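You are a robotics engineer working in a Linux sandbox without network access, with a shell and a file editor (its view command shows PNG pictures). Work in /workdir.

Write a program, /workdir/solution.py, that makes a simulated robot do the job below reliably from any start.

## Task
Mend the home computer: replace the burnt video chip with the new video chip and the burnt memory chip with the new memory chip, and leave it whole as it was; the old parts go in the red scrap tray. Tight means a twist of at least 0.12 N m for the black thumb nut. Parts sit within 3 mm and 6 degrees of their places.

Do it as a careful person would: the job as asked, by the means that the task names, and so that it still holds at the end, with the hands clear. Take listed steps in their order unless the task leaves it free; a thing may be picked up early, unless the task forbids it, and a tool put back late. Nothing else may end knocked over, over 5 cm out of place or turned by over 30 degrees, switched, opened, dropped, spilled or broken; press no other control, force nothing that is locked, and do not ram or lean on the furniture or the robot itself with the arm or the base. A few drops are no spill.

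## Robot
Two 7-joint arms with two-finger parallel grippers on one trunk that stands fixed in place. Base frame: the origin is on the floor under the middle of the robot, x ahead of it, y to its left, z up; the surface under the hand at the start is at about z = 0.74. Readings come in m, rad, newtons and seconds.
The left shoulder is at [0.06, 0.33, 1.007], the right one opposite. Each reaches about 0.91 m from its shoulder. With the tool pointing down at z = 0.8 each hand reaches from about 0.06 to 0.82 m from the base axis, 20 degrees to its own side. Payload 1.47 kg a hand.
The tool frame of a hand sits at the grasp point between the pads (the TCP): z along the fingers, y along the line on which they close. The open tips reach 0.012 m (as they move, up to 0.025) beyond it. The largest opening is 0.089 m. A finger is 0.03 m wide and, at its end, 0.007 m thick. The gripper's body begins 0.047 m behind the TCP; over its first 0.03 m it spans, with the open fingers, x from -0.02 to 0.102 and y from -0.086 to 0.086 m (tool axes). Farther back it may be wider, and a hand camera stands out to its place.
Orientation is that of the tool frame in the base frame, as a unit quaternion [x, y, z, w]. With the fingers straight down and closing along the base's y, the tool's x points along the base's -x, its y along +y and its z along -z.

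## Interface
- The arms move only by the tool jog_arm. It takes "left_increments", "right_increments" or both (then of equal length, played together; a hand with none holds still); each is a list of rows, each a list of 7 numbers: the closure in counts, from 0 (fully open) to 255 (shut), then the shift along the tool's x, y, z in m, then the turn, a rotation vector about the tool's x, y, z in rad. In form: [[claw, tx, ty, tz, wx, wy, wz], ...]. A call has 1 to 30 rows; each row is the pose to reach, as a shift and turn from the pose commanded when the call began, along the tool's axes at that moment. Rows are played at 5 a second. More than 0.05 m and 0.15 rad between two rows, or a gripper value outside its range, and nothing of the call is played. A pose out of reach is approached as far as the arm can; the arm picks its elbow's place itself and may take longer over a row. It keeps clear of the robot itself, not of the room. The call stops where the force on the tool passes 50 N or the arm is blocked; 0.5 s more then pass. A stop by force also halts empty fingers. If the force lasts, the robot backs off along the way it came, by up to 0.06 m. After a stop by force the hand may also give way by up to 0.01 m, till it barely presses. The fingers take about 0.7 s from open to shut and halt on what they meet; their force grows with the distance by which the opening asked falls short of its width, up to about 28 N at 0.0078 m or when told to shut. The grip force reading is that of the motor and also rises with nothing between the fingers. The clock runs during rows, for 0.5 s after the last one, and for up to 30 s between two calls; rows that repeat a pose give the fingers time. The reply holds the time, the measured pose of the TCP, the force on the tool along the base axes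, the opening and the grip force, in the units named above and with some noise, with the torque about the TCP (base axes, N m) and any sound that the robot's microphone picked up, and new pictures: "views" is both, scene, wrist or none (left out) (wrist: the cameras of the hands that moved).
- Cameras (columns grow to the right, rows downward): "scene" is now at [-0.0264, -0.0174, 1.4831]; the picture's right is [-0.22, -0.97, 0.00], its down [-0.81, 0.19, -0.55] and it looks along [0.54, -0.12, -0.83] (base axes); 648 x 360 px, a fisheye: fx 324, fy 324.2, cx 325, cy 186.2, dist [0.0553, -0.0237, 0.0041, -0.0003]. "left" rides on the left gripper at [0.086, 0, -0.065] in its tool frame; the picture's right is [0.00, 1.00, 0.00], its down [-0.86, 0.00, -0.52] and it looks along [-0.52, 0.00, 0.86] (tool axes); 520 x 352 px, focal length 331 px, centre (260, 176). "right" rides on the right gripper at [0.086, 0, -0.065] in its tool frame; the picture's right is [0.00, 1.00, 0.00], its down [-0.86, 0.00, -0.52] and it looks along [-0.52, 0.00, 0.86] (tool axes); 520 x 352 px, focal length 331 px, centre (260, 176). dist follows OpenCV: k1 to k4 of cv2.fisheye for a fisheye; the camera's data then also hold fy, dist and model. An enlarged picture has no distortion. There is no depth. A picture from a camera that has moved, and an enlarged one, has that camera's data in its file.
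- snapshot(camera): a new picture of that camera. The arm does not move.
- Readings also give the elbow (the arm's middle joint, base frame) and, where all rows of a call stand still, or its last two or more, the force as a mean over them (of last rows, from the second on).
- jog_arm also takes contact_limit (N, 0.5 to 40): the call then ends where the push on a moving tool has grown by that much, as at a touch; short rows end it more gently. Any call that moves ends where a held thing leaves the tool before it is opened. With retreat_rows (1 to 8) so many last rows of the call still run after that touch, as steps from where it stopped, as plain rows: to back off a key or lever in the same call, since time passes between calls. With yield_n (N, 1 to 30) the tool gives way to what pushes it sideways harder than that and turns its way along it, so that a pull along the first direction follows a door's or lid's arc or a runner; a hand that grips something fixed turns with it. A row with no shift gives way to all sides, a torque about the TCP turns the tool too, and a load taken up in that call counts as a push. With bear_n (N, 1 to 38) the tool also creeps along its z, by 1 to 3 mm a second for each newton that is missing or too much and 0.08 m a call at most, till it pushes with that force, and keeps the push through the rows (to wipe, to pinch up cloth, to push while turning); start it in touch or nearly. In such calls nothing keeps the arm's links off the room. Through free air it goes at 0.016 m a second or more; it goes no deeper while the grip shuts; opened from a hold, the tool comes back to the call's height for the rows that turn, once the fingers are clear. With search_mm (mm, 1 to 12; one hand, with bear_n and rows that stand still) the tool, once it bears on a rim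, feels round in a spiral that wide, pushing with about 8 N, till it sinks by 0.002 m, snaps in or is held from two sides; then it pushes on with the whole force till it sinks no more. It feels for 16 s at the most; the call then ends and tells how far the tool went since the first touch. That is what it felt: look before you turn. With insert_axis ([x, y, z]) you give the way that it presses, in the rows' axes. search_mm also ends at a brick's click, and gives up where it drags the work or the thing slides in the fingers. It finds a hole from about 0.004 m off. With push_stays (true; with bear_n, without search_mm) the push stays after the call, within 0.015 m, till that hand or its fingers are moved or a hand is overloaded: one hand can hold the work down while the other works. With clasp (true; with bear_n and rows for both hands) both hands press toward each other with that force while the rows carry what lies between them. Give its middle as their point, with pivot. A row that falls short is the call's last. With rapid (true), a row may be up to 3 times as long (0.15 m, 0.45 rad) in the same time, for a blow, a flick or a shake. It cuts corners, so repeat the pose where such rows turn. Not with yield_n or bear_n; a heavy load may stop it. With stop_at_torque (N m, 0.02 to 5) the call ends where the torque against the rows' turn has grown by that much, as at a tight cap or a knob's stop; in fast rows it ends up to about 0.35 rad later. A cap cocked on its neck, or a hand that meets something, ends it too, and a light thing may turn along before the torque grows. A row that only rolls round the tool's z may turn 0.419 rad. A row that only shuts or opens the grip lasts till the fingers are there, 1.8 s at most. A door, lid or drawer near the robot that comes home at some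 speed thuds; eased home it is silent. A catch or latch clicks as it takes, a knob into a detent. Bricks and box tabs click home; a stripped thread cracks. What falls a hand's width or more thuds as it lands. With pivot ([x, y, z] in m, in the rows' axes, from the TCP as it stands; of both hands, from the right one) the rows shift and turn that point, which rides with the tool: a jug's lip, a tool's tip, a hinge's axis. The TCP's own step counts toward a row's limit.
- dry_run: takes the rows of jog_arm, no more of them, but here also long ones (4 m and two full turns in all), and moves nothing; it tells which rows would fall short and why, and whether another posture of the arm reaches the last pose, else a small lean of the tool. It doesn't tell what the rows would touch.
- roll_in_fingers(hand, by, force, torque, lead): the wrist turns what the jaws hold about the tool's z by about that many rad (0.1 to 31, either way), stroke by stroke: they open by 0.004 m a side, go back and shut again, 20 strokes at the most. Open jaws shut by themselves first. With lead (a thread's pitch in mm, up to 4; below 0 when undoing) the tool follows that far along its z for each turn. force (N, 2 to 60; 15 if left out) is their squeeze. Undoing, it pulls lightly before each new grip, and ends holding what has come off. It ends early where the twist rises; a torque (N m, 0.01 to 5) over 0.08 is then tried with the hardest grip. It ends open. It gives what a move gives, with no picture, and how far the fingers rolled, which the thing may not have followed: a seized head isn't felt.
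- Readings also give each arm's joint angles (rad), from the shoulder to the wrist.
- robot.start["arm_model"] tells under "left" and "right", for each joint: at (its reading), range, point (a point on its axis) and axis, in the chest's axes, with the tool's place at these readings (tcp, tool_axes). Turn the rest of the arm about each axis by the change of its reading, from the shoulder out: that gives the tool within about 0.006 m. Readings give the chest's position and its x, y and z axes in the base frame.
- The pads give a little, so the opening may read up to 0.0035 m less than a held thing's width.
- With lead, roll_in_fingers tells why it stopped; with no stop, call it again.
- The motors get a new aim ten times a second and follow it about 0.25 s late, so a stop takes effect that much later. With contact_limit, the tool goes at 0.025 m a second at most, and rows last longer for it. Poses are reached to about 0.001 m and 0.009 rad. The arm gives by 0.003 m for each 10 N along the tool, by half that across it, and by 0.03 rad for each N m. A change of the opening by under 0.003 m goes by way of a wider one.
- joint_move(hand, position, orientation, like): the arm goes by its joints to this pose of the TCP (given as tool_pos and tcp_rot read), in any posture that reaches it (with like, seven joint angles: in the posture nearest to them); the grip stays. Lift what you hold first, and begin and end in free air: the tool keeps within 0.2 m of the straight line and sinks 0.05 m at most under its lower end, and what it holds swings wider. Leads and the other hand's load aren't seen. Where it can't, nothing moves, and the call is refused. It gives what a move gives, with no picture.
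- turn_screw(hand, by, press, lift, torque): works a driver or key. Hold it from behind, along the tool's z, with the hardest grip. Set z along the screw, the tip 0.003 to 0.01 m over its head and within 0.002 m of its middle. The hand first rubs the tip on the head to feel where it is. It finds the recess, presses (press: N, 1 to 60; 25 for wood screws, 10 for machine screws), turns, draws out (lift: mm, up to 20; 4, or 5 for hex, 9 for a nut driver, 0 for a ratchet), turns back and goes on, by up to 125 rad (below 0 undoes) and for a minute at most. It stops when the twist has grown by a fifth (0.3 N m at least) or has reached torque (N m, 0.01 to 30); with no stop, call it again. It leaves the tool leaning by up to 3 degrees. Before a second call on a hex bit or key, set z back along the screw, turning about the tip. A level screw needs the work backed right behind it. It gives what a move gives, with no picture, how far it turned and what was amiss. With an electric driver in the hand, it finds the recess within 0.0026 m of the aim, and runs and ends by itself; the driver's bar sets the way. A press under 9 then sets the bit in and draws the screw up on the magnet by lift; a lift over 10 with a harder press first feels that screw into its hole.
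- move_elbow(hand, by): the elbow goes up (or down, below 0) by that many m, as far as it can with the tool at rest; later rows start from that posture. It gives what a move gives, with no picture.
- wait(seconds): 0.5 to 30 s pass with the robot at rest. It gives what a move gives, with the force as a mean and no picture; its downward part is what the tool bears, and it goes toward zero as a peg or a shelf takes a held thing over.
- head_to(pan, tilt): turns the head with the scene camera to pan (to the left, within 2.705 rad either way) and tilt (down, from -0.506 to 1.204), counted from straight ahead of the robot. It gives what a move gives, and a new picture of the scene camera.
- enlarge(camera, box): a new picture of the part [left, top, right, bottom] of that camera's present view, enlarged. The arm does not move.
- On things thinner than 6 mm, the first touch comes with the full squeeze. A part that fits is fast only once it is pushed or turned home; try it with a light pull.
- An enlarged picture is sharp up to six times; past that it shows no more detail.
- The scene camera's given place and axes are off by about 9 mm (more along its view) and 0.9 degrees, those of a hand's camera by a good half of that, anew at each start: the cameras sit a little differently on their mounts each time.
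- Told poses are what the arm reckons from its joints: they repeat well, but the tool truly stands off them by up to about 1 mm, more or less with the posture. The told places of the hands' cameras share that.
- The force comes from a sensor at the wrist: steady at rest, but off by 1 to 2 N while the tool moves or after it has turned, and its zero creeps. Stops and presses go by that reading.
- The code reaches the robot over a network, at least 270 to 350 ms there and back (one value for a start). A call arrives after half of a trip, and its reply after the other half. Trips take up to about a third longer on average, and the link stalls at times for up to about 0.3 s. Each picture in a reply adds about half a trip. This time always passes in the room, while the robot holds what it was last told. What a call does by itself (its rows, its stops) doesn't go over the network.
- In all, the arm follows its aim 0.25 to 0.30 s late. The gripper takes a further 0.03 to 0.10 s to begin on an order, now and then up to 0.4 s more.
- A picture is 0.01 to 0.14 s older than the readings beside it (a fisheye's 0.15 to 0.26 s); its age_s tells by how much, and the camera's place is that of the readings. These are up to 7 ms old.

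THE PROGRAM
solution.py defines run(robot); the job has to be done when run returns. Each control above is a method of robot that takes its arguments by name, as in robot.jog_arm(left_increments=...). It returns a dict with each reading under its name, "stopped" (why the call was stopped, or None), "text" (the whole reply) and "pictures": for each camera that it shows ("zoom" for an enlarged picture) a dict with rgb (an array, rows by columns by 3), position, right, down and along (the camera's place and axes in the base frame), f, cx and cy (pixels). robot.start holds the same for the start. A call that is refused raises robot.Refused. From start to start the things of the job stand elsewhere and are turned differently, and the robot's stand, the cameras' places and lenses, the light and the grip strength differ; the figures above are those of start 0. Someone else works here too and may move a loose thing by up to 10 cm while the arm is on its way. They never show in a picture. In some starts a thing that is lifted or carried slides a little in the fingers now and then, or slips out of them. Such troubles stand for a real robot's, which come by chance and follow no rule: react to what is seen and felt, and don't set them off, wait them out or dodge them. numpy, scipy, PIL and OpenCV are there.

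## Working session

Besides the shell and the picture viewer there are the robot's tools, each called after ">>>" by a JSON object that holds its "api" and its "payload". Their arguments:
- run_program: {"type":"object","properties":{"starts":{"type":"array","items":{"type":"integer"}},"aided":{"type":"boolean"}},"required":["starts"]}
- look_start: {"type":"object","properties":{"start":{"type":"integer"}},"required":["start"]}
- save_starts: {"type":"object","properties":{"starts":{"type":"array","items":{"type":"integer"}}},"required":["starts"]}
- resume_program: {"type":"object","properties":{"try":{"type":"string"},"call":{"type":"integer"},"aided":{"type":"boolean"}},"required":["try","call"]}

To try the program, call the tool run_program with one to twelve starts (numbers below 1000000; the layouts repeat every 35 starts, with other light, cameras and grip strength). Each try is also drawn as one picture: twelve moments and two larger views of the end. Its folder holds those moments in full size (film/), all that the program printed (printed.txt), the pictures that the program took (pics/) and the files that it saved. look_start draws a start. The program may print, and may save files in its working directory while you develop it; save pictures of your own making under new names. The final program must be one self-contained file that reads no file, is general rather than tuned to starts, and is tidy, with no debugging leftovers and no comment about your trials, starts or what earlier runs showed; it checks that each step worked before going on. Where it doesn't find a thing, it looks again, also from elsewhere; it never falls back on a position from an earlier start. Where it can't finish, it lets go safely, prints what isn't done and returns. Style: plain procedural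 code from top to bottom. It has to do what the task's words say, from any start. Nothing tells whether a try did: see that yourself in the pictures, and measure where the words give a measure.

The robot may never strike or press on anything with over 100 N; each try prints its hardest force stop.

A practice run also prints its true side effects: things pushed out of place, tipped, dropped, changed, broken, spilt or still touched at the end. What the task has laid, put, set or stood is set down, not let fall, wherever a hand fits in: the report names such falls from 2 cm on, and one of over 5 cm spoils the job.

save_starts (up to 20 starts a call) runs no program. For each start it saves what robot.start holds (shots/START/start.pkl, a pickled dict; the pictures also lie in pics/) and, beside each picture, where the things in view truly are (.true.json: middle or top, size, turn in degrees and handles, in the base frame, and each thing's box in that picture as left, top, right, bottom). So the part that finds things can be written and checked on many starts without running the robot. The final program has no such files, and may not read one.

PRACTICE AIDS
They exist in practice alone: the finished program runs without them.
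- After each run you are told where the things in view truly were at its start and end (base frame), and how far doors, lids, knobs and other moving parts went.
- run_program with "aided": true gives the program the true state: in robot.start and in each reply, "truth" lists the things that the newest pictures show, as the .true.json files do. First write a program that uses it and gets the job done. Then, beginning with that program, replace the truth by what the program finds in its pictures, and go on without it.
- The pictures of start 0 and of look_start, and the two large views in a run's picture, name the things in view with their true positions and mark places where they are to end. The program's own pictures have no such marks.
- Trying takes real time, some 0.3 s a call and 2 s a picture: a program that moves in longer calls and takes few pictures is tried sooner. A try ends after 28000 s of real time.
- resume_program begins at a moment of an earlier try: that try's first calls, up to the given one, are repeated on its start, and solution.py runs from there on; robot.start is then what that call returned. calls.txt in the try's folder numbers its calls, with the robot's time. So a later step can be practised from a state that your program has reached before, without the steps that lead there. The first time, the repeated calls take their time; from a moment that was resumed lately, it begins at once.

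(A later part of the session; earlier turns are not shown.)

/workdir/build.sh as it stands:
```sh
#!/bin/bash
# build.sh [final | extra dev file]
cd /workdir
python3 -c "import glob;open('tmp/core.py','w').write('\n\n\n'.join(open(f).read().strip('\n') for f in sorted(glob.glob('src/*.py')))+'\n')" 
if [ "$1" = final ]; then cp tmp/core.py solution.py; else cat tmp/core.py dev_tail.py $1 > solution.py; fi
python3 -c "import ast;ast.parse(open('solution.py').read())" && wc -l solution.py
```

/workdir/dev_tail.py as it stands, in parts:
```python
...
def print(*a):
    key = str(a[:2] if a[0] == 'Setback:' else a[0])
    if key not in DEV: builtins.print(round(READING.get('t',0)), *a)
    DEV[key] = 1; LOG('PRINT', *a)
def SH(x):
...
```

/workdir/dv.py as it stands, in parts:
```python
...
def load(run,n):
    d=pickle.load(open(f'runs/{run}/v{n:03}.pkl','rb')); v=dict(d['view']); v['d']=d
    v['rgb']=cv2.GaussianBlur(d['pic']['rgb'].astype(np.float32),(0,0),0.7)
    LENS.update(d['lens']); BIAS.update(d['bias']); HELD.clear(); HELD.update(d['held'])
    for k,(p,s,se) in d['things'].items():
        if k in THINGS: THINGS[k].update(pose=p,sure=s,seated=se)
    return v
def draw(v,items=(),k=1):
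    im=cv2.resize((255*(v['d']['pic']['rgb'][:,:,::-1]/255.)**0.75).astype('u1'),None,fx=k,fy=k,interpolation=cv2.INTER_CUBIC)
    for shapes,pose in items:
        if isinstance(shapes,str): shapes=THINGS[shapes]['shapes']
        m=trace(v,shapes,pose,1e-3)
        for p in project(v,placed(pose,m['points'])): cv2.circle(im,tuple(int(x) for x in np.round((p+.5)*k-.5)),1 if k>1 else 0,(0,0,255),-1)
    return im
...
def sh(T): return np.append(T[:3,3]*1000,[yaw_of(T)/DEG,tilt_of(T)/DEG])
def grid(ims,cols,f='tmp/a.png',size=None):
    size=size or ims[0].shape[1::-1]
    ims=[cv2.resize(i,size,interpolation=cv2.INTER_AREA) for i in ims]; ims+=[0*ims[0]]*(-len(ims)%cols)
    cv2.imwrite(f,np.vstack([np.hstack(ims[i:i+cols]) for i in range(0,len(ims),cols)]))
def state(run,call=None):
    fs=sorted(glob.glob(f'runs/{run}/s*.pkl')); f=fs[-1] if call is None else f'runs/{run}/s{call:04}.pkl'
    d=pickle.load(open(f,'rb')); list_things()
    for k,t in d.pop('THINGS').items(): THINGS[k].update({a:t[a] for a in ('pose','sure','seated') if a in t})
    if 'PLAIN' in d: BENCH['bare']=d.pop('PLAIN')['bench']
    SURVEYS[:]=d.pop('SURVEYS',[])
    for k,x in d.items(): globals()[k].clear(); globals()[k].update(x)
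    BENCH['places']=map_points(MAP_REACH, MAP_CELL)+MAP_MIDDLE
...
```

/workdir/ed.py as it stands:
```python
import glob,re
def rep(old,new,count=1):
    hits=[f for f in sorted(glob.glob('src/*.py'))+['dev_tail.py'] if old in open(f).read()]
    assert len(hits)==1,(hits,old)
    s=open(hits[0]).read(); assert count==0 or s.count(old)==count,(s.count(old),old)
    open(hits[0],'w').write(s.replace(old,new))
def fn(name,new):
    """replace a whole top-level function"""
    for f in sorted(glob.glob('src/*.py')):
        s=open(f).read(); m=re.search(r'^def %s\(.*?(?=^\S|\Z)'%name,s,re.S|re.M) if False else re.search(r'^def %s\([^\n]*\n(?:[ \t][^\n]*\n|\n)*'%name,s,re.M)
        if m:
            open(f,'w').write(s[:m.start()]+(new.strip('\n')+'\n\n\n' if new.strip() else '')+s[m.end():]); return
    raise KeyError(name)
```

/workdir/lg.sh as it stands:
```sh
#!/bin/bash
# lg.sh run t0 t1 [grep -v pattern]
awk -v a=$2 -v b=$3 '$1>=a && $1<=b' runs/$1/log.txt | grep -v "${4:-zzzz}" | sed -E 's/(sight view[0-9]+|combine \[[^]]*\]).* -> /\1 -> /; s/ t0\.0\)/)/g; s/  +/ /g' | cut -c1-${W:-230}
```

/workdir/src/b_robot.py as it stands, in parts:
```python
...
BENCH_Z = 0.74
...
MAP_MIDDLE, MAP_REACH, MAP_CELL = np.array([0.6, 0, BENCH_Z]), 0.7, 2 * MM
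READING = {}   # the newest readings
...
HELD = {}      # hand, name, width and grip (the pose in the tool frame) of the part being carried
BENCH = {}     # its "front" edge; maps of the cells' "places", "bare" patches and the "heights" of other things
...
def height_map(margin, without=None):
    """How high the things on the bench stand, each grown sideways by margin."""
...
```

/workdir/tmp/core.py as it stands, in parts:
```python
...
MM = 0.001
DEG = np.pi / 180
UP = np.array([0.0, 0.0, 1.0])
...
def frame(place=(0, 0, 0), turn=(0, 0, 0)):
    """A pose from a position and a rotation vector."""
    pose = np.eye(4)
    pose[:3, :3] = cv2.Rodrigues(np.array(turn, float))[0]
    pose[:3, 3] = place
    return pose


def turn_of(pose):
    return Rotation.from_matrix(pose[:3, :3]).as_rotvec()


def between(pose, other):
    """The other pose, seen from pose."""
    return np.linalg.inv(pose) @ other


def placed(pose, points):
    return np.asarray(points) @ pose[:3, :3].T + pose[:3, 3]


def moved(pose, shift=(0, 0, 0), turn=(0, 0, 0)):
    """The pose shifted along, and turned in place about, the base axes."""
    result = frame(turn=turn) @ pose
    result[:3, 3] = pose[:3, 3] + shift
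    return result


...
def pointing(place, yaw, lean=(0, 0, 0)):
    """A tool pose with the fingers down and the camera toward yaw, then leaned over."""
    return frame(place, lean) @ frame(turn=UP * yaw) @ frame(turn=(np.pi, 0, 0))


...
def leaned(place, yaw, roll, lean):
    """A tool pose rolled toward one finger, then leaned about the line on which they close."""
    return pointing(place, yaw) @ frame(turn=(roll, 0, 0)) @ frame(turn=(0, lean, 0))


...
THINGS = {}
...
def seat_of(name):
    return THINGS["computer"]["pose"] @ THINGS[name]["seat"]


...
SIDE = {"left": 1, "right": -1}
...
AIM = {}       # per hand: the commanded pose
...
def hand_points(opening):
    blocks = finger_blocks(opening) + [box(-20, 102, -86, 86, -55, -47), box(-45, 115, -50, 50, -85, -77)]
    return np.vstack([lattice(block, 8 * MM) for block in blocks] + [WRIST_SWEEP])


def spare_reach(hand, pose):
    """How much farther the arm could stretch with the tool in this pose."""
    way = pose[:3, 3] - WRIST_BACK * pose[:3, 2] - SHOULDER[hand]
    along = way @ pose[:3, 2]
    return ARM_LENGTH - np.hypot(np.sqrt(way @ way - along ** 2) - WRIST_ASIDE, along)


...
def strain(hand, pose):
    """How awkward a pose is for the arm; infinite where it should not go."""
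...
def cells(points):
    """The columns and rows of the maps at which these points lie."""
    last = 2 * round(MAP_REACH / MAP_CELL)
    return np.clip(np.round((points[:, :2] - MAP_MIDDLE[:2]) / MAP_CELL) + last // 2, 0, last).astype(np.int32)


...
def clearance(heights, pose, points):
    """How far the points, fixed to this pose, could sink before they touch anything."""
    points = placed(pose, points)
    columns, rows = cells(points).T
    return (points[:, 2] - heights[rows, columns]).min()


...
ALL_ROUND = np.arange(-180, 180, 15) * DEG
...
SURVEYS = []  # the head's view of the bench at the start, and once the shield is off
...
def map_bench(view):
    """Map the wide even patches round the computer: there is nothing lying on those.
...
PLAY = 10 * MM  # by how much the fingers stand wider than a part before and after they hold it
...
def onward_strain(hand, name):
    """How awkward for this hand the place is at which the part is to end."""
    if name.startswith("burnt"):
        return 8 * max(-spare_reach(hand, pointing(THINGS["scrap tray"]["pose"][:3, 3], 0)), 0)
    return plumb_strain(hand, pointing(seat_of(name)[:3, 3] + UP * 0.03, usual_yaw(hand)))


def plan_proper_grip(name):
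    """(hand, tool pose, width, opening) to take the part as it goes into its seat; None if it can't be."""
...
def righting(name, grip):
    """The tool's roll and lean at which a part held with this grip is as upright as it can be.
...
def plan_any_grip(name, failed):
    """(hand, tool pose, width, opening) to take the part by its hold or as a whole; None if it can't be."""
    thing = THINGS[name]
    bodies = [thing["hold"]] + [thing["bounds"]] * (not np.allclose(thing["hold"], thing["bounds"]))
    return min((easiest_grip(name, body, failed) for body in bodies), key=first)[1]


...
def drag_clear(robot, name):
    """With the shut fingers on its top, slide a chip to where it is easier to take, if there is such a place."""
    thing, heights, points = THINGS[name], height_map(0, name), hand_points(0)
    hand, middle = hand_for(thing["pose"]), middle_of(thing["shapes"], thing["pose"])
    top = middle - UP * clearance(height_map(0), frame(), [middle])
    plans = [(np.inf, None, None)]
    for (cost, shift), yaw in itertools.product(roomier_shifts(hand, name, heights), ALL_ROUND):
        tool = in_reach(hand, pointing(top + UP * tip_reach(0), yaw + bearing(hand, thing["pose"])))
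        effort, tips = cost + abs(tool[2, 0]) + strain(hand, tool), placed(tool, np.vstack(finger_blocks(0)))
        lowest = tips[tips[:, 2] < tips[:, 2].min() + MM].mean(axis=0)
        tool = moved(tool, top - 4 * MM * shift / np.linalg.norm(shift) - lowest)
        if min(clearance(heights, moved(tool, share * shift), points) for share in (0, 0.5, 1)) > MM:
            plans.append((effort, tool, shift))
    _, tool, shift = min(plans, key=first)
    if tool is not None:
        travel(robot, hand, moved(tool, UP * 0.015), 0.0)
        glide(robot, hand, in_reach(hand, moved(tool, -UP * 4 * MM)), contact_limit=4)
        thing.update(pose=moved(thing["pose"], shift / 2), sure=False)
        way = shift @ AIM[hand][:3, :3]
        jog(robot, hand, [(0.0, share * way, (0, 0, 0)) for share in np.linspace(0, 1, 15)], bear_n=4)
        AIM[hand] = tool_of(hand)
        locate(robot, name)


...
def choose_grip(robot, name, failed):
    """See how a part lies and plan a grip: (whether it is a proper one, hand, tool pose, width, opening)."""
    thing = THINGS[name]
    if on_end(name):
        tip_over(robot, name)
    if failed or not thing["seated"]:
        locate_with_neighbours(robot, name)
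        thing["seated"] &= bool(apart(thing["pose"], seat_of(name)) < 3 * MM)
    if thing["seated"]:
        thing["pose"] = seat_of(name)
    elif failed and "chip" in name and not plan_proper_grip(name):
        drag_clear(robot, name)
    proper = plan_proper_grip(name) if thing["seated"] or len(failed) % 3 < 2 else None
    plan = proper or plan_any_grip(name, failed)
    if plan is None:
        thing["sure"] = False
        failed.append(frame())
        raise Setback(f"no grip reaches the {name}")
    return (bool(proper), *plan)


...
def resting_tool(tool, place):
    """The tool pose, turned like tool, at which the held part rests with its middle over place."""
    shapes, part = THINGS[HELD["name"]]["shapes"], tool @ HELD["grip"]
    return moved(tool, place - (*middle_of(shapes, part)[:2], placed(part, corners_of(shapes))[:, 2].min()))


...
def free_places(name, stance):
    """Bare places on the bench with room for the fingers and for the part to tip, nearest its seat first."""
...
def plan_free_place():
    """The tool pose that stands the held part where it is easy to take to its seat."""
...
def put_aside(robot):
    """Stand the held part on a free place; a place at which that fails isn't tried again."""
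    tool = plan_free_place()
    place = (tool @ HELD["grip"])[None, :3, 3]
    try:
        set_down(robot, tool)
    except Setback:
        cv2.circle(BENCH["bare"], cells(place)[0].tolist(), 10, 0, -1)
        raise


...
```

View /workdir/runs/037_start183/film.png

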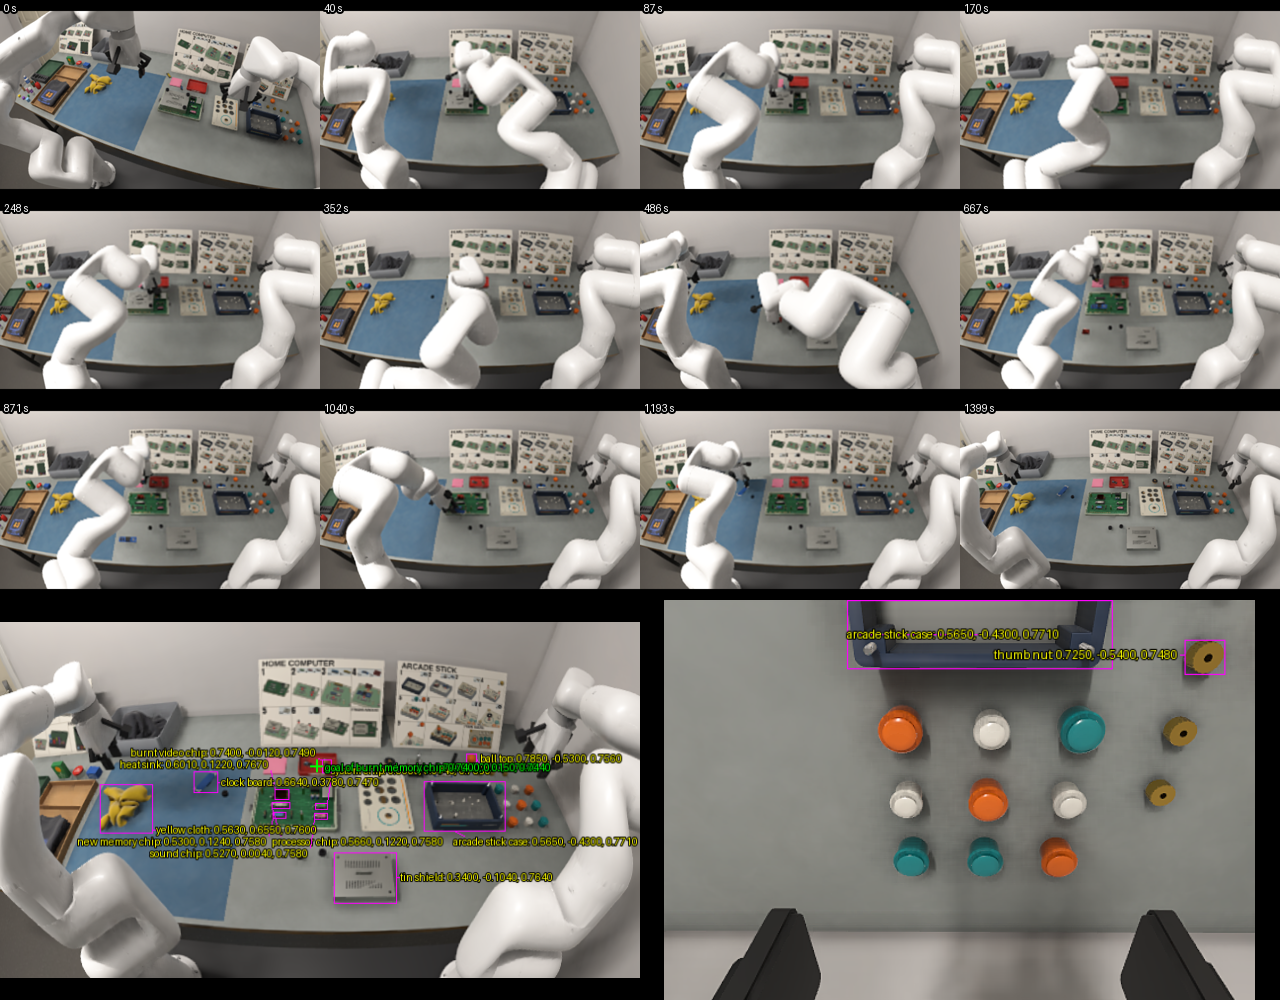

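```bash
cd /workdir && cat src/b_robot.py; cat > tmp/q.py <<'E'
exec(open('dv.py').read())
run='037_start183'; state(run,574); map_bench(SURVEYS[0])
name='clock board'
THINGS[name]['pose']=frame((0.6626,0.3773,0.7544),(0,0,-26.6*DEG))@frame(turn=(np.pi,0,0)); THINGS[name]['sure']=True
hand,tool,w,o=plan_any_grip(name,[])
print(hand,sh(tool),w,o)
HELD.update(hand=hand,name=name,grip=between(tool,THINGS[name]['pose']),width=w,proper=False); READING[hand+'_opening']=w
roll,lean=righting(name,HELD['grip']); print(roll/DEG,lean/DEG)
st=leaned((0,0,0),0,roll,lean)@HELD['grip']; print(sh(st))
pl=free_places(name,st); print(len(pl),pl[:5])
bare = BENCH["bare"] & (height_map(0) < BENCH_Z + MM)
room = cv2.distanceTransform(bare, cv2.DIST_L2, 5) * MAP_CELL
print(room.max()); cv2.imwrite('tmp/a.png',np.uint8(np.clip(room*2000,0,200)+55*bare))
E
python3 tmp/q.py
```

```text
# ---------------------------------------------------------------- the robot and the room round it

SIDE = {"left": 1, "right": -1}
BENCH_Z = 0.74
ARM_LENGTH, WRIST_BACK, WRIST_ASIDE, WRIST_RANGE = 0.645, 0.247, 0.076, 2.8
REST_POSTURE = (0.1, 0.5, -0.6, 1.6, 0.3, 1.1, -2.2)  # elbow up and a little out
FULL_OPENING, FINGER_HALF_WIDTH = 0.0889, 0.015
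CAMERA_MOUNT, PALM, WRIST_SWEEP = (0.086, 0, -0.065), box(-25, 115, -65, 65, -47, -47), disc(0, 0, 125, -280, -215)
FARTHEST_LOOKOUT, WORK_RADIUS, TRUNK_CLEARANCE = 0.86, 0.45, 0.3
CLUTTER_ASIDE, CLUTTER_HEIGHT = 0.32, 0.09
SHEET_BEHIND, SHEET_SLOPE = 0.265, 1.4  # instruction sheets lean on the wall behind the computer
MAP_MIDDLE, MAP_REACH, MAP_CELL = np.array([0.6, 0, BENCH_Z]), 0.7, 2 * MM

READING = {}   # the newest readings
SOUNDS = []    # what the microphone has picked up
SHOULDER = {}  # per hand
AIM = {}       # per hand: the commanded pose
OPENING = {}   # per hand: the commanded opening
BIAS = {}      # per camera or hand: the shift that makes their told places agree
HELD = {}      # hand, name, width and grip (the pose in the tool frame) of the part being carried
BENCH = {}     # its "front" edge; maps of the cells' "places", "bare" patches and the "heights" of other things


class Setback(Exception):
    """A step went wrong, but may be tried again."""


def note(reply):
    READING.update(reply)
    SOUNDS.extend(line for line in reply["text"].splitlines() if line.startswith("heard"))
    return reply


def tool_of(hand):
    """The measured pose of the tool."""
    turn = Rotation.from_quat(READING[hand + "_tcp_rot"]).as_rotvec()
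    return frame(READING[hand + "_tool_pos"] + BIAS[hand], turn)


def wrist_of(hand):
    """The angle of the last joint, counted so that it grows with the tool's yaw."""
    return SIDE[hand] * READING[hand + "_joint angles"][6]


def usual_yaw(hand):
    """The yaw that has the hand's camera on its inner side."""
    return -SIDE[hand] * np.pi / 2


def bearing(hand, pose):
    return np.arctan2(pose[1, 3] - SHOULDER[hand][1], pose[0, 3] - SHOULDER[hand][0])


def tip_reach(opening):
    """How far the fingertips stand out beyond the TCP."""
    return np.sqrt(0.055 ** 2 - (min(opening, FULL_OPENING) / 2 - 0.009) ** 2) - 0.030


def finger_blocks(opening):
    tip, half = tip_reach(opening) / MM, opening / 2 / MM
    return [box(-wide, wide, side * half, side * (half + thick), -47, tip - back)
            for side in (-1, 1) for wide, thick, back in ((15, 7, 0), (15, 13, 17), (16, 22, 42))]


def hand_points(opening):
    blocks = finger_blocks(opening) + [box(-20, 102, -86, 86, -55, -47), box(-45, 115, -50, 50, -85, -77)]
    return np.vstack([lattice(block, 8 * MM) for block in blocks] + [WRIST_SWEEP])


def spare_reach(hand, pose):
    """How much farther the arm could stretch with the tool in this pose."""
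    way = pose[:3, 3] - WRIST_BACK * pose[:3, 2] - SHOULDER[hand]
    along = way @ pose[:3, 2]
    return ARM_LENGTH - np.hypot(np.sqrt(way @ way - along ** 2) - WRIST_ASIDE, along)


def in_reach(hand, pose):
    """The pose, leaned about the fingertips by as little as the arm needs to get there."""
    tips = placed(pose, UP * tip_reach(0))
    axis = np.array([np.sin(bearing(hand, pose)), -np.cos(bearing(hand, pose)), 0])
    step = frame(tips, axis * 0.5 * DEG) @ frame(-tips)
    while spare_reach(hand, pose) < 0 and pose[2, 2] < -0.4:
        pose = step @ pose
    return pose


def strain(hand, pose):
    """How awkward a pose is for the arm; infinite where it should not go."""
    (yaw, lean), way = yaw_and_lean(pose), bearing(hand, pose)
    twist, spare = abs(wrapped(yaw - way - 0.15 * SIDE[hand])), spare_reach(hand, pose)
    inward = max(-pose[:2, 2] @ (np.cos(way), np.sin(way)), 0)
    cramped = max(spare - 0.3, TRUNK_CLEARANCE - placed(pose, -UP * WRIST_BACK)[0], 0)
    if twist > 2.7 or inward > 0.5 or cramped > 0.1 or spare < 0:
        return np.inf
    return np.linalg.norm(lean) + inward + 8 * cramped + 0.05 * twist ** 2 + 0.1 * at_rest(hand)


def rest_pose(hand):
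    return pointing((0.56, 0.58 * SIDE[hand], 0.97), usual_yaw(hand))


def at_rest(hand):
    return apart(AIM[hand], rest_pose(hand)) < 0.02


def contorted(hand):
    """Whether the shoulder has swung far round or the wrist has flipped over."""
    angles = READING[hand + "_joint angles"]
    return abs(angles[0] - REST_POSTURE[0]) > 2.0 or angles[5] < 0


def hand_for(pose):
    """The hand that is best placed to work at this pose."""
    if HELD:
        return HELD["hand"]
    return max(SIDE, key=lambda hand: min(spare_reach(hand, pointing(pose[:3, 3], 0)), 0.02)
               - 0.03 * at_rest(hand) + 0.01 * SIDE[hand] * pose[1, 3])


def cells(points):
    """The columns and rows of the maps at which these points lie."""
    last = 2 * round(MAP_REACH / MAP_CELL)
    return np.clip(np.round((points[:, :2] - MAP_MIDDLE[:2]) / MAP_CELL) + last // 2, 0, last).astype(np.int32)


def relief(thing):
    """A map of the heights of a thing's upper side; parts, unlike the computer and the tray, have no hollows."""
    layer = np.zeros_like(BENCH["heights"])
    slopes = np.array([axis / axis[2] for axis in (UP, *thing["pose"][:3, :3].T) if abs(axis[2]) > 0.5]).T
    for points, _, _ in thing["shapes"]:
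        corners = placed(thing["pose"], points)
        outline = cells(corners)
        inside = np.zeros(np.ptp(outline, axis=0)[::-1] + 1, np.uint8)
        cv2.fillConvexPoly(inside, cv2.convexHull(outline - outline.min(axis=0)), 1)
        rows, columns = (np.argwhere(inside) + outline.min(axis=0)[::-1]).T
        tops = ((corners @ slopes).max(axis=0) - BENCH["places"][rows, columns, :2] @ slopes[:2]).min(axis=1)
        layer[rows, columns] = np.maximum(tops, layer[rows, columns]) if "seat" in thing else tops
    return layer


def height_map(margin, without=None):
    """How high the things on the bench stand, each grown sideways by margin."""
    heights = BENCH["heights"]
    for name, thing in THINGS.items():
        if thing["pose"] is not None and name not in (without, HELD.get("name")):
            heights = np.maximum(heights, relief(thing))
    size = 2 * round(margin / MAP_CELL) + 1
    return cv2.dilate(heights, cv2.getStructuringElement(cv2.MORPH_ELLIPSE, (size, size)))


def clearance(heights, pose, points):
    """How far the points, fixed to this pose, could sink before they touch anything."""
    points = placed(pose, points)
    columns, rows = cells(points).T
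    return (points[:, 2] - heights[rows, columns]).min()


def ground_at(place, without):
    """The height of the surface on which a thing would come to lie at that place."""
    columns, rows = cells(place + lattice(box(-10, 10, -10, 10, 0, 0), 4 * MM)).T
    return np.median(height_map(0, without)[rows, columns])


# ---------------------------------------------------------------- moving

def jog(robot, hand, rows, **options):
    """Play rows of (opening, shift, turn) and keep track of the commanded pose."""
    before = tool_of(hand)
    table = [[round(255 * max(1 - opening / FULL_OPENING, 0)), *map(float, shift), *map(float, turn)]
             for opening, shift, turn in rows]
    reply = note(robot.jog_arm(**{hand + "_increments": table}, **options))
    OPENING[hand], shift, turn = rows[-1]
    straight = np.linalg.norm(turn) < DEG and np.linalg.norm(shift) > 2 * MM
    if straight and "row's line" in reply["text"]:
        way = AIM[hand][:3, :3] @ shift / np.linalg.norm(shift)
        AIM[hand] = moved(AIM[hand], way * (way @ (tool_of(hand) - AIM[hand])[:3, 3]))
    elif reply["stopped"] or "out of reach" in reply["text"]:
        AIM[hand] = tool_of(hand)
    else:
        AIM[hand] = AIM[hand] @ frame(shift, turn)
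        AIM[hand] = frame(AIM[hand][:3, 3], turn_of(AIM[hand]))
    if HELD.get("hand") == hand:
        check_hold(robot, reply, before)
    return reply


def check_hold(robot, reply, before):
    """Notice a part that has slipped out since the tool was at before, and keep in mind where."""
    hand, name = HELD["hand"], HELD["name"]
    if "left the tool" in reply["text"]:
        note(robot.wait(seconds=1.0))
    if READING[hand + "_opening"] < 0.35 * HELD["width"]:
        last = moved(before, (tool_of(hand) - before)[:3, 3] / 2) @ HELD["grip"]
        fallen = at_height(levelled(last, np.inf), ground_at(last[:3, 3], name))
        THINGS[name].update(pose=fallen, sure=False, seated=False)
        HELD.clear()
        set_opening(robot, hand, READING[hand + "_opening"] + 5 * MM)
        raise Setback(f"the {name} slipped out of the fingers")


def set_opening(robot, hand, opening):
    jog(robot, hand, [(opening, (0, 0, 0), (0, 0, 0))])


def path(hand, goal, stride):
    """Poses on the straight way to goal, turning the way that the last joint allows."""
    start = AIM[hand]
    (yaw, lean), (goal_yaw, goal_lean) = yaw_and_lean(start), yaw_and_lean(goal)
    turn = wrapped(goal_yaw - yaw)
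    wrist = wrist_of(hand) + turn - bearing(hand, goal) + bearing(hand, start)
    turn += wrapped(wrist) - wrist
    shift, tip = goal[:3, 3] - start[:3, 3], goal_lean - lean
    count = int(max(np.linalg.norm(shift) / stride, (abs(turn) + np.linalg.norm(tip)) / 0.145)) + 1
    return [pointing(start[:3, 3] + share * shift, yaw + share * turn, lean + share * tip)
            for share in np.arange(1, count + 1) / count]


def glide(robot, hand, goal, opening=None, **options):
    """Move straight to goal. Tells whether a touch, asked for by contact_limit, ended it."""
    opening = OPENING[hand] if opening is None else opening
    for _ in range(5):
        steps = [between(AIM[hand], pose) for pose in path(hand, goal, 0.025 if HELD else 0.045)]
        reply = jog(robot, hand, [(opening, step[:3, 3], turn_of(step)) for step in steps[:20]], **options)
        if reply["stopped"] and "left the tool" not in reply["text"]:
            if options:
                return True
            raise Setback(f"the {hand} arm was stopped: {reply['stopped']}")
        if len(steps) <= 20 and not reply["stopped"] and close_to(tool_of(hand), goal, 0.01, 5 * DEG):
            return False
    raise Setback(f"the {hand} arm did not get to its goal")


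def settle(robot, hand, goal):
    """Take out what is left of the error after a move to goal."""
    tips = UP * tip_reach(0)
    for _ in range(3):
        now = tool_of(hand)
        if np.linalg.norm(placed(now, tips) - placed(goal, tips)) < 0.4 * MM and angle_between(now, goal) < 0.4 * DEG:
            break
        AIM[hand] = now
        glide(robot, hand, goal)
    AIM[hand] = goal


def travel(robot, hand, goal, opening=None):
    """Go up, across and down to goal, clear of all known things and of the other hand."""
    for side in SIDE if apart(goal, rest_pose(hand)) > 0.02 else ():
        if side != hand or (not HELD and contorted(hand)):
            rest(robot, side)
    points = hand_points(READING[hand + "_opening"])
    if opening is not None:
        points = np.vstack([points, hand_points(opening)])
    if HELD.get("hand") == hand:
        points = np.vstack([points, placed(HELD["grip"], lattice(THINGS[HELD["name"]]["bounds"], 8 * MM))])
    tallest_loose = THINGS["scrap tray" if THINGS["shield"]["seated"] else "shield"]["top"]
    heights = np.maximum(height_map(12 * MM), BENCH_Z + tallest_loose - 6 * MM)
    start, goal = AIM[hand], in_reach(hand, goal)
    level = 12 * MM + max(pose[2, 3] - clearance(heights, pose, points)
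                          for pose in [start] + path(hand, goal, 0.01))
    if level > start[2, 3] + 2 * MM:
        glide(robot, hand, in_reach(hand, at_height(start, level)))
    if level > goal[2, 3] + 2 * MM:
        glide(robot, hand, in_reach(hand, at_height(goal, level)), opening)
    glide(robot, hand, goal, opening)


def rest(robot, hand):
    """Take a hand out of the way, and its arm back into the posture that it works best in."""
    goal = rest_pose(hand)
    try:
        if not at_rest(hand):
            travel(robot, hand, goal)
    except Setback:
        if not (contorted(hand) and close_to(tool_of(hand), goal, 0.12, 45 * DEG)):
            raise
    if abs(np.subtract(READING[hand + "_joint angles"], REST_POSTURE)).max() > 1.0:
        note(robot.joint_move(hand=hand, position=list(goal[:3, 3] - BIAS[hand]), like=list(REST_POSTURE),
                              orientation=list(Rotation.from_matrix(goal[:3, :3]).as_quat())))
        AIM[hand] = tool_of(hand)


def feel_down(robot, hand, depth, force):
    """Lower the tool by depth at the most; tells whether it met that force."""
    return glide(robot, hand, moved(AIM[hand], -UP * depth), contact_limit=force)


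left [637.84 389.7  766.34 -26.6  120.  ] 0.0296 0.0396
3.8967251567359e-15 -51.56620156177409
[-21.28   0.   -21.37 180.    68.43]
57 [array([0.51, 0.36, 0.74]), array([0.5 , 0.36, 0.74]), array([0.48, 0.36, 0.74]), array([0.47, 0.36, 0.74]), array([0.45, 0.36, 0.74])]
0.194
```

```bash
cd /workdir && cat >> tmp/q.py <<'E'
seat, heights = seat_of(name), height_map(6 * MM)
least = min(onward_strain(side, name) for side in SIDE)
fitters = [side for side in SIDE if onward_strain(side, name) <= least + 0.5]; print(fitters)
points = hand_points(READING[hand + "_opening"] + PLAY)
for place in pl[::6]:
    out=[]
    for yaw in ALL_ROUND[::2]:
        tool = resting_tool(leaned(place, yaw, roll, lean), place)
        up=max(BENCH_Z - placed(tool, points)[:, 2].min(), 0)
        tool = moved(tool, UP * up)
        out.append(f"{strain(hand,tool):.1f}/{clearance(heights,tool,points)*1000:.0f}")
    print(place,[round(spare_reach(s,pointing(place,0)),2) for s in fitters],round(up*1000),' '.join(out))
E
python3 tmp/q.py
```

```text
left [637.84 389.7  766.34 -26.6  120.  ] 0.0296 0.0396
3.8967251567359e-15 -51.56620156177409
[-21.28   0.   -21.37 180.    68.43]
57 [array([0.51, 0.36, 0.74]), array([0.5 , 0.36, 0.74]), array([0.48, 0.36, 0.74]), array([0.47, 0.36, 0.74]), array([0.45, 0.36, 0.74])]
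0.194
['left', 'right']
[0.51 0.36 0.74] [np.float64(0.26), np.float64(-0.11)] 0 inf/12 inf/12 1.4/-6 1.0/2 1.4/-6 inf/-4 inf/12 inf/12 1.4/12 1.1/12 1.1/12 inf/12
[0.51 0.38 0.74] [np.float64(0.26), np.float64(-0.12)] 0 inf/12 inf/12 1.5/7 1.1/5 1.3/-4 inf/-4 inf/12 inf/12 1.4/12 1.1/12 1.1/12 2.0/12
[0.45 0.38 0.74] [np.float64(0.32), np.float64(-0.09)] 0 inf/12 inf/12 1.9/12 1.1/5 1.3/2 inf/4 inf/12 inf/12 1.4/12 1.1/12 1.4/12 inf/12
[0.5  0.39 0.74] [np.float64(0.28), np.float64(-0.12)] 0 inf/12 inf/12 1.7/12 1.1/12 1.3/-4 inf/-4 inf/-4 inf/12 inf/12 1.1/12 1.1/12 inf/12
[0.41 0.38 0.74] [np.float64(0.37), np.float64(-0.07)] 0 inf/12 inf/12 inf/12 1.2/12 1.3/12 inf/12 inf/12 inf/12 inf/12 1.1/12 1.7/12 inf/12
[0.56 0.4  0.74] [np.float64(0.21), np.float64(-0.17)] 0 inf/12 inf/12 1.2/12 1.1/2 1.3/-4 inf/12 inf/12 inf/12 inf/12 1.1/12 1.1/12 1.5/12
[0.57 0.42 0.74] [np.float64(0.2), np.float64(-0.19)] 0 inf/12 inf/12 1.2/12 1.1/-4 1.3/-4 inf/12 inf/12 inf/12 inf/12 1.1/12 1.0/12 1.4/12
[0.57 0.43 0.74] [np.float64(0.19), np.float64(-0.2)] 0 inf/12 inf/12 1.2/12 1.1/-4 1.3/-4 inf/12 inf/12 inf/8 inf/12 1.2/12 1.0/12 1.3/12
[0.66 0.42 0.74] [np.float64(0.11), np.float64(-0.24)] 0 inf/12 inf/8 1.2/-4 1.1/-4 inf/12 inf/-4 inf/12 inf/-49 inf/11 1.1/12 1.1/12 1.2/12
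[0.65 0.45 0.74] [np.float64(0.12), np.float64(-0.26)] 0 inf/12 inf/12 1.2/1 1.1/1 1.3/12 inf/12 inf/12 inf/-30 inf/12 1.2/12 1.0/12 1.2/12
```

View /workdir/tmp/a.png

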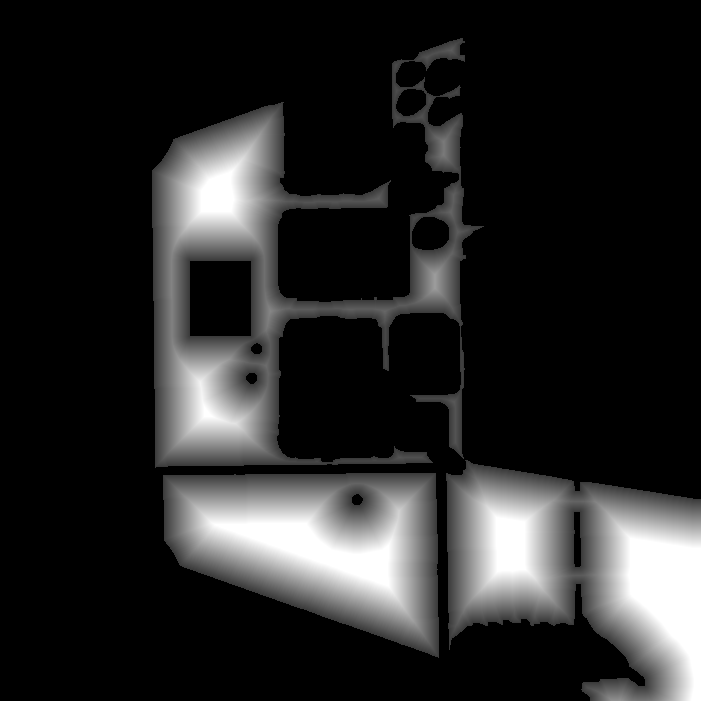

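```bash
cd /workdir && cat dev_tail.py | sed -n 1,200p | grep -n "pickle" ; cat >> tmp/q.py <<'E'
print(sh(plan_free_place()))
d=pickle.load(open(f'runs/{run}/s0574.pkl','rb')); print(d.keys())
for k,t in THINGS.items(): print(k, sh(t['pose']))
HELD['grip']=frame((0.0035,0.0003,0.0298),(0,0,0))@frame(turn=turn_of(HELD['grip']))
print(sh(HELD['grip']), np.array(righting(name,HELD['grip']))/DEG); print(sh(plan_free_place()))
E
python3 tmp/q.py | tail -20
```

```text
4:import pickle, builtins, time, traceback, functools
41:    pickle.dump(dict(pic=picture, view={k: x for k, x in v.items() if k != 'rgb'}, lens={k: x.copy() for k, x in LENS.items()}, truth=DEV.get('last'), t=READING.get('t'), held=dict(HELD), bias={k: x.copy() for k, x in BIAS.items()},
77:        pickle.dump({k: globals()[k] for k in ('THINGS', 'SHOULDER', 'AIM', 'OPENING', 'BIAS', 'HELD', 'BENCH', 'LENS', 'SURVEYS')}, open('s%04d.pkl' % DEV['calls'], 'wb'))
[0.57 0.43 0.74] [np.float64(0.19), np.float64(-0.2)] 0 inf/12 inf/12 1.2/12 1.1/-4 1.3/-4 inf/12 inf/12 inf/8 inf/12 1.2/12 1.0/12 1.3/12
[0.66 0.42 0.74] [np.float64(0.11), np.float64(-0.24)] 0 inf/12 inf/8 1.2/-4 1.1/-4 inf/12 inf/-4 inf/12 inf/-49 inf/11 1.1/12 1.1/12 1.2/12
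[0.65 0.45 0.74] [np.float64(0.12), np.float64(-0.26)] 0 inf/12 inf/12 1.2/1 1.1/1 1.3/12 inf/12 inf/12 inf/-30 inf/12 1.2/12 1.0/12 1.2/12
[514.98 388.49 802.29  90.   128.43]
dict_keys(['THINGS', 'SHOULDER', 'AIM', 'OPENING', 'BIAS', 'HELD', 'BENCH', 'LENS', 'SURVEYS'])
computer [564.99 117.47 740.   -89.92   0.  ]
scrap tray [739.17  14.25 740.   -89.79   0.  ]
chip pad [740.47 154.14 740.    90.08   0.  ]
far left nut [613.16 298.95 740.    -0.     0.  ]
far right nut [402.5   55.62 740.   -29.99   0.  ]
near nut [412.11  -3.05 740.   -29.88   0.  ]
shield [ 339.84 -103.85  740.    -90.21    0.  ]
heat sink [600.77 121.81 758.   -90.11   0.  ]
clock board [662.6 377.3 754.4 -26.6 180. ]
burnt video chip [ 740.3   -12.97  744.   -164.92    0.  ]
new video chip [601.17 121.68 753.   -90.13   0.  ]
burnt memory chip [ 740.37   43.56  744.   -120.18    0.  ]
new memory chip [529.83 123.66 753.   -89.94   0.  ]
[ 3.5  0.3 29.8 -0.  60. ] [  0.   -51.57]
[514.68 388.38 802.19  90.   128.43]
```

```bash
cd /workdir && cat >> tmp/q.py <<'E'
b=d['BENCH']['bare']; print((b!=BENCH['bare']).sum(), abs(d['BENCH']['heights']-BENCH['heights']).max())
cv2.imwrite('tmp/a.png',np.hstack([b*255,BENCH['bare']*255]))
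BENCH['bare']=b; print(len(free_places(name,st)))
E
python3 tmp/q.py | tail -2
```

```text
1268 0.0
2
```

View /workdir/tmp/a.png

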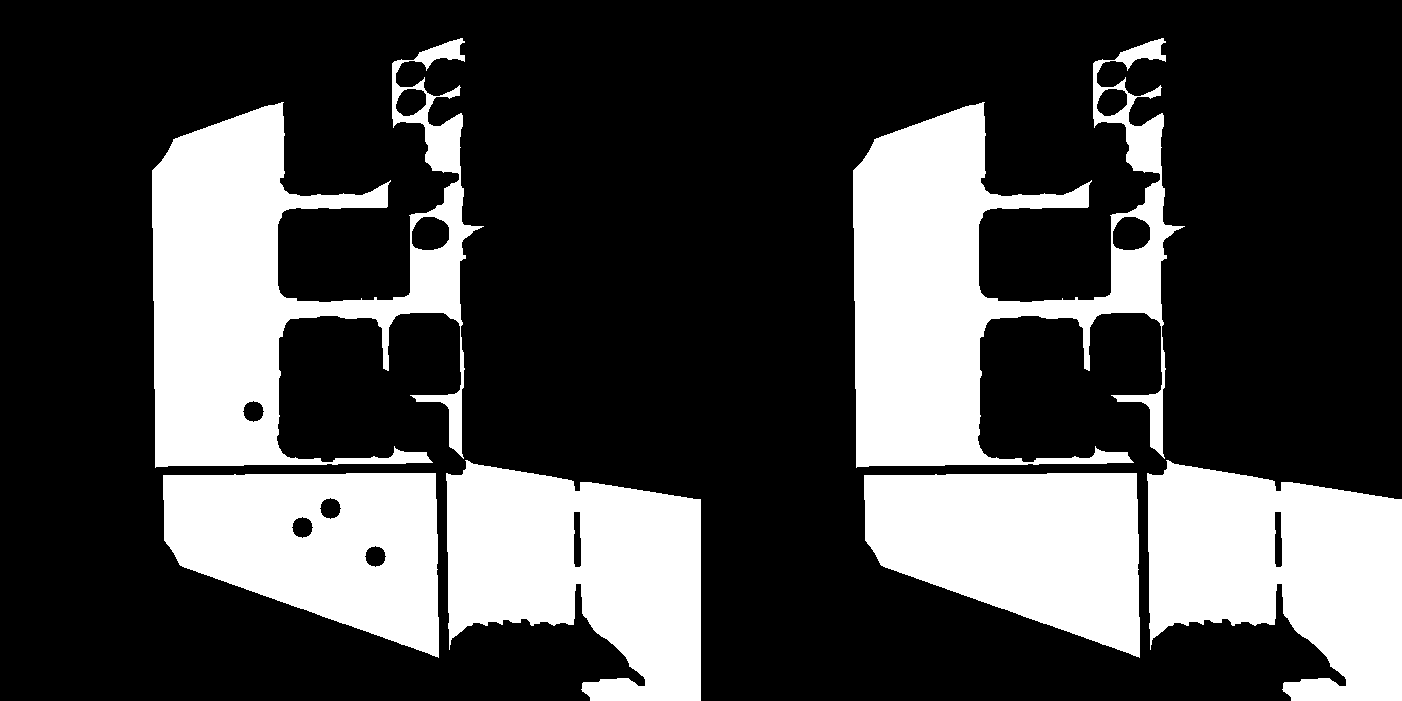

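```bash
cd /workdir && W=220 ./lg.sh 037_start99 1360 1470 "sight\|combine"; ls runs/037_start99/v*.pkl | tail -3; cat > tmp/q.py <<'E'
exec(open('dv.py').read())
run='037_start99'
n=int(sorted(glob.glob(f'runs/{run}/v*.pkl'))[-1][-7:-4])
vs=[load(run,k) for k in (n-3,n-2,n-1,n)]
grid([draw(v,[('clock board',THINGS['clock board']['pose'])]) for v in vs],2)
E
python3 tmp/q.py
```

```text
1366.3 PRINT Setback: the clock board slipped out of the fingers
1366.3 >>> fit clock board call 659 real 1653
1376.3 examine clock board (461.3 54.4 756.0 y-90.3) False -> (491.3 58.2 754.9 y-104.1 t-0.6) T[[491 58 747] y-104.0 t180 z[0.74, 0.755]] cpu3.3
1376.3 plan_proper_grip clock board -> None 
1376.3 plan_any_grip clock board [..] -> [left (494.3 70.7 772.3 y-103.8 t-30.0) 0.0296 0.0397] cpu11.3
1401.1 take clock board [..] -> None (19.2 -0.3 8.6 y0.1 t30.2) op 0.0301 cpu14.6
1401.1 plan_free_place -> (693.8 393.1 772.5 y29.8 t-60.0) 
1402.6 INDUCED clock board 2 20
1409.0 PRINT Setback: the clock board slipped out of the fingers
1409.0 >>> fit clock board call 678 real 1700
1421.8 examine clock board (514.3 95.2 740.0 y-104.2) False -> (511.7 92.9 754.4 y-90.1 t-0.4) T[[512 93 747] y-90.0 t180 z[0.74, 0.755]] cpu3.3
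1421.8 plan_proper_grip clock board -> None 
1421.8 plan_any_grip clock board [..] -> None cpu15.5
1421.8 PRINT Setback: no grip reaches the clock board
1421.8 >>> fit clock board call 685 real 1728
1447.5 examine clock board (511.7 92.9 754.4 y-90.1 t-0.4) False -> (511.9 93.0 754.7 y-90.1 t-0.6) T[[512 93 747] y-90.0 t180 z[0.74, 0.755]] 
1447.5 plan_proper_grip clock board -> None 
1447.5 plan_any_grip clock board [(0.0 0.0 0.0 y0.0)] -> None cpu16.4
1447.5 PRINT Setback: no grip reaches the clock board
1447.5 >>> fit clock board call 691 real 1760
runs/037_start99/v105.pkl
runs/037_start99/v106.pkl
runs/037_start99/v107.pkl
```

View /workdir/tmp/a.png

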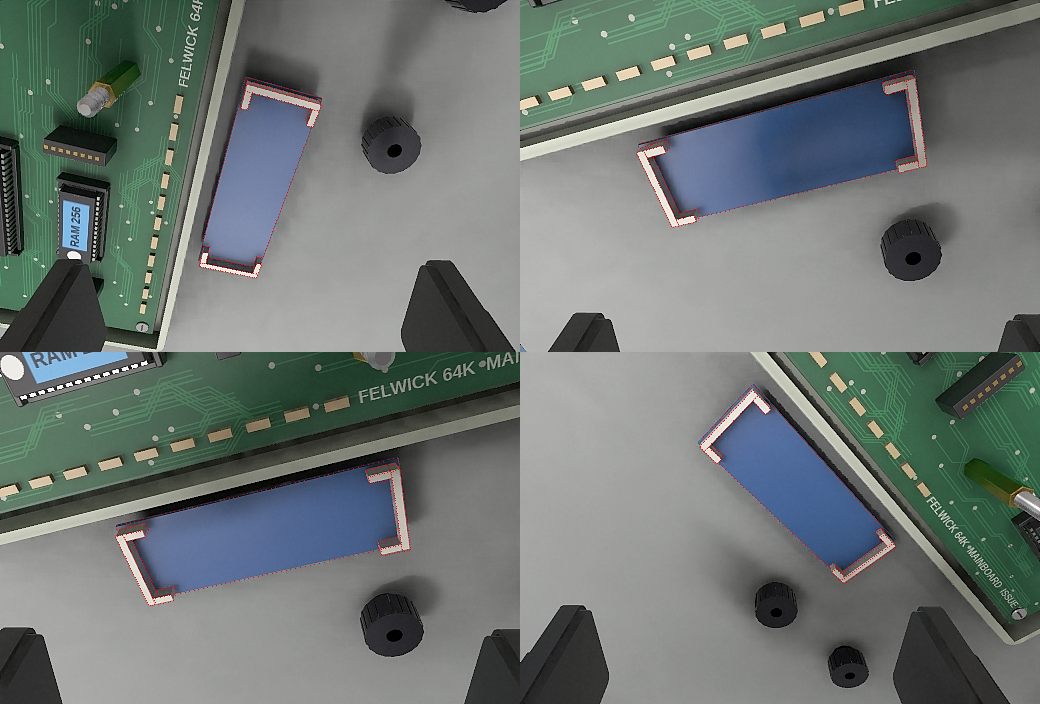

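```bash
cd /workdir && cp -r src keep/src_037 && cat > tmp/e.py <<'E'
from ed import *
rep('''    """Stand the held part on a free place; a place at which that fails isn't tried again."""''','''    """Stand the held part on a free place; a place at which it can't be let go isn't tried again."""''')
rep('''        cv2.circle(BENCH["bare"], cells(place)[0].tolist(), 10, 0, -1)
''','''        if HELD:
            cv2.circle(BENCH["bare"], cells(place)[0].tolist(), 10, 0, -1)
''')
rep('''elif failed and "chip" in name and not plan_proper_grip(name):''','''elif failed and name.endswith(("chip", "board")) and not plan_proper_grip(name):''')
rep('''slide a chip to where it is easier to take, if there is such a place.''','''slide a part to where it is easier to take, if there is such a place.''')
E
PYTHONPATH=. python3 tmp/e.py; cat > tmp/q.py <<'E'
exec(open('dv.py').read())
run='037_start99'; state(run,691)
name='clock board'; print(sh(THINGS[name]['pose']))
g=globals()
g['travel']=lambda r,h,t,o=None:print('travel',h,sh(t))
def gl(r,h,t,**k): print('glide',sh(t)); AIM[h]=t
g['glide']=gl
def jg(r,h,rows,**k): print('jog',AIM[h][:3,:3]@rows[-1][1]*1000); g['SH']=AIM[h][:3,:3]@rows[-1][1]
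g['jog']=jg; g['tool_of']=lambda h:AIM[h]; g['locate']=lambda *a:None
p=THINGS[name]['pose']
t=time.time(); drag_clear(None,name); print(time.time()-t)
THINGS[name]['pose']=moved(p,SH)
r=plan_any_grip(name,[frame()]); print(r[0],sh(r[1]),r[2:])
E
python3 tmp/q.py
```

```text
[511.86  92.98 754.66 -90.15 179.42]
travel left [514.75  90.11 789.13 -12.66 180.  ]
glide [514.75  90.11 770.13 -12.66 180.  ]
jog [-14.14  14.14   0.  ]
0.20260977745056152
right [494.84  91.67 767.98  80.71 120.  ] (np.float64(0.0296), np.float64(0.03972761892429146))
```

```bash
cd /workdir && ./build.sh final && python3 lint.py; grep -n "truth\|pickle\|open(\|DEV" solution.py; cp solution.py keep/v038.py
```

```text
1946 solution.py
match_pins unused {'score'}
[]
blank runs 0 'the computer is shut again.")\n'
```

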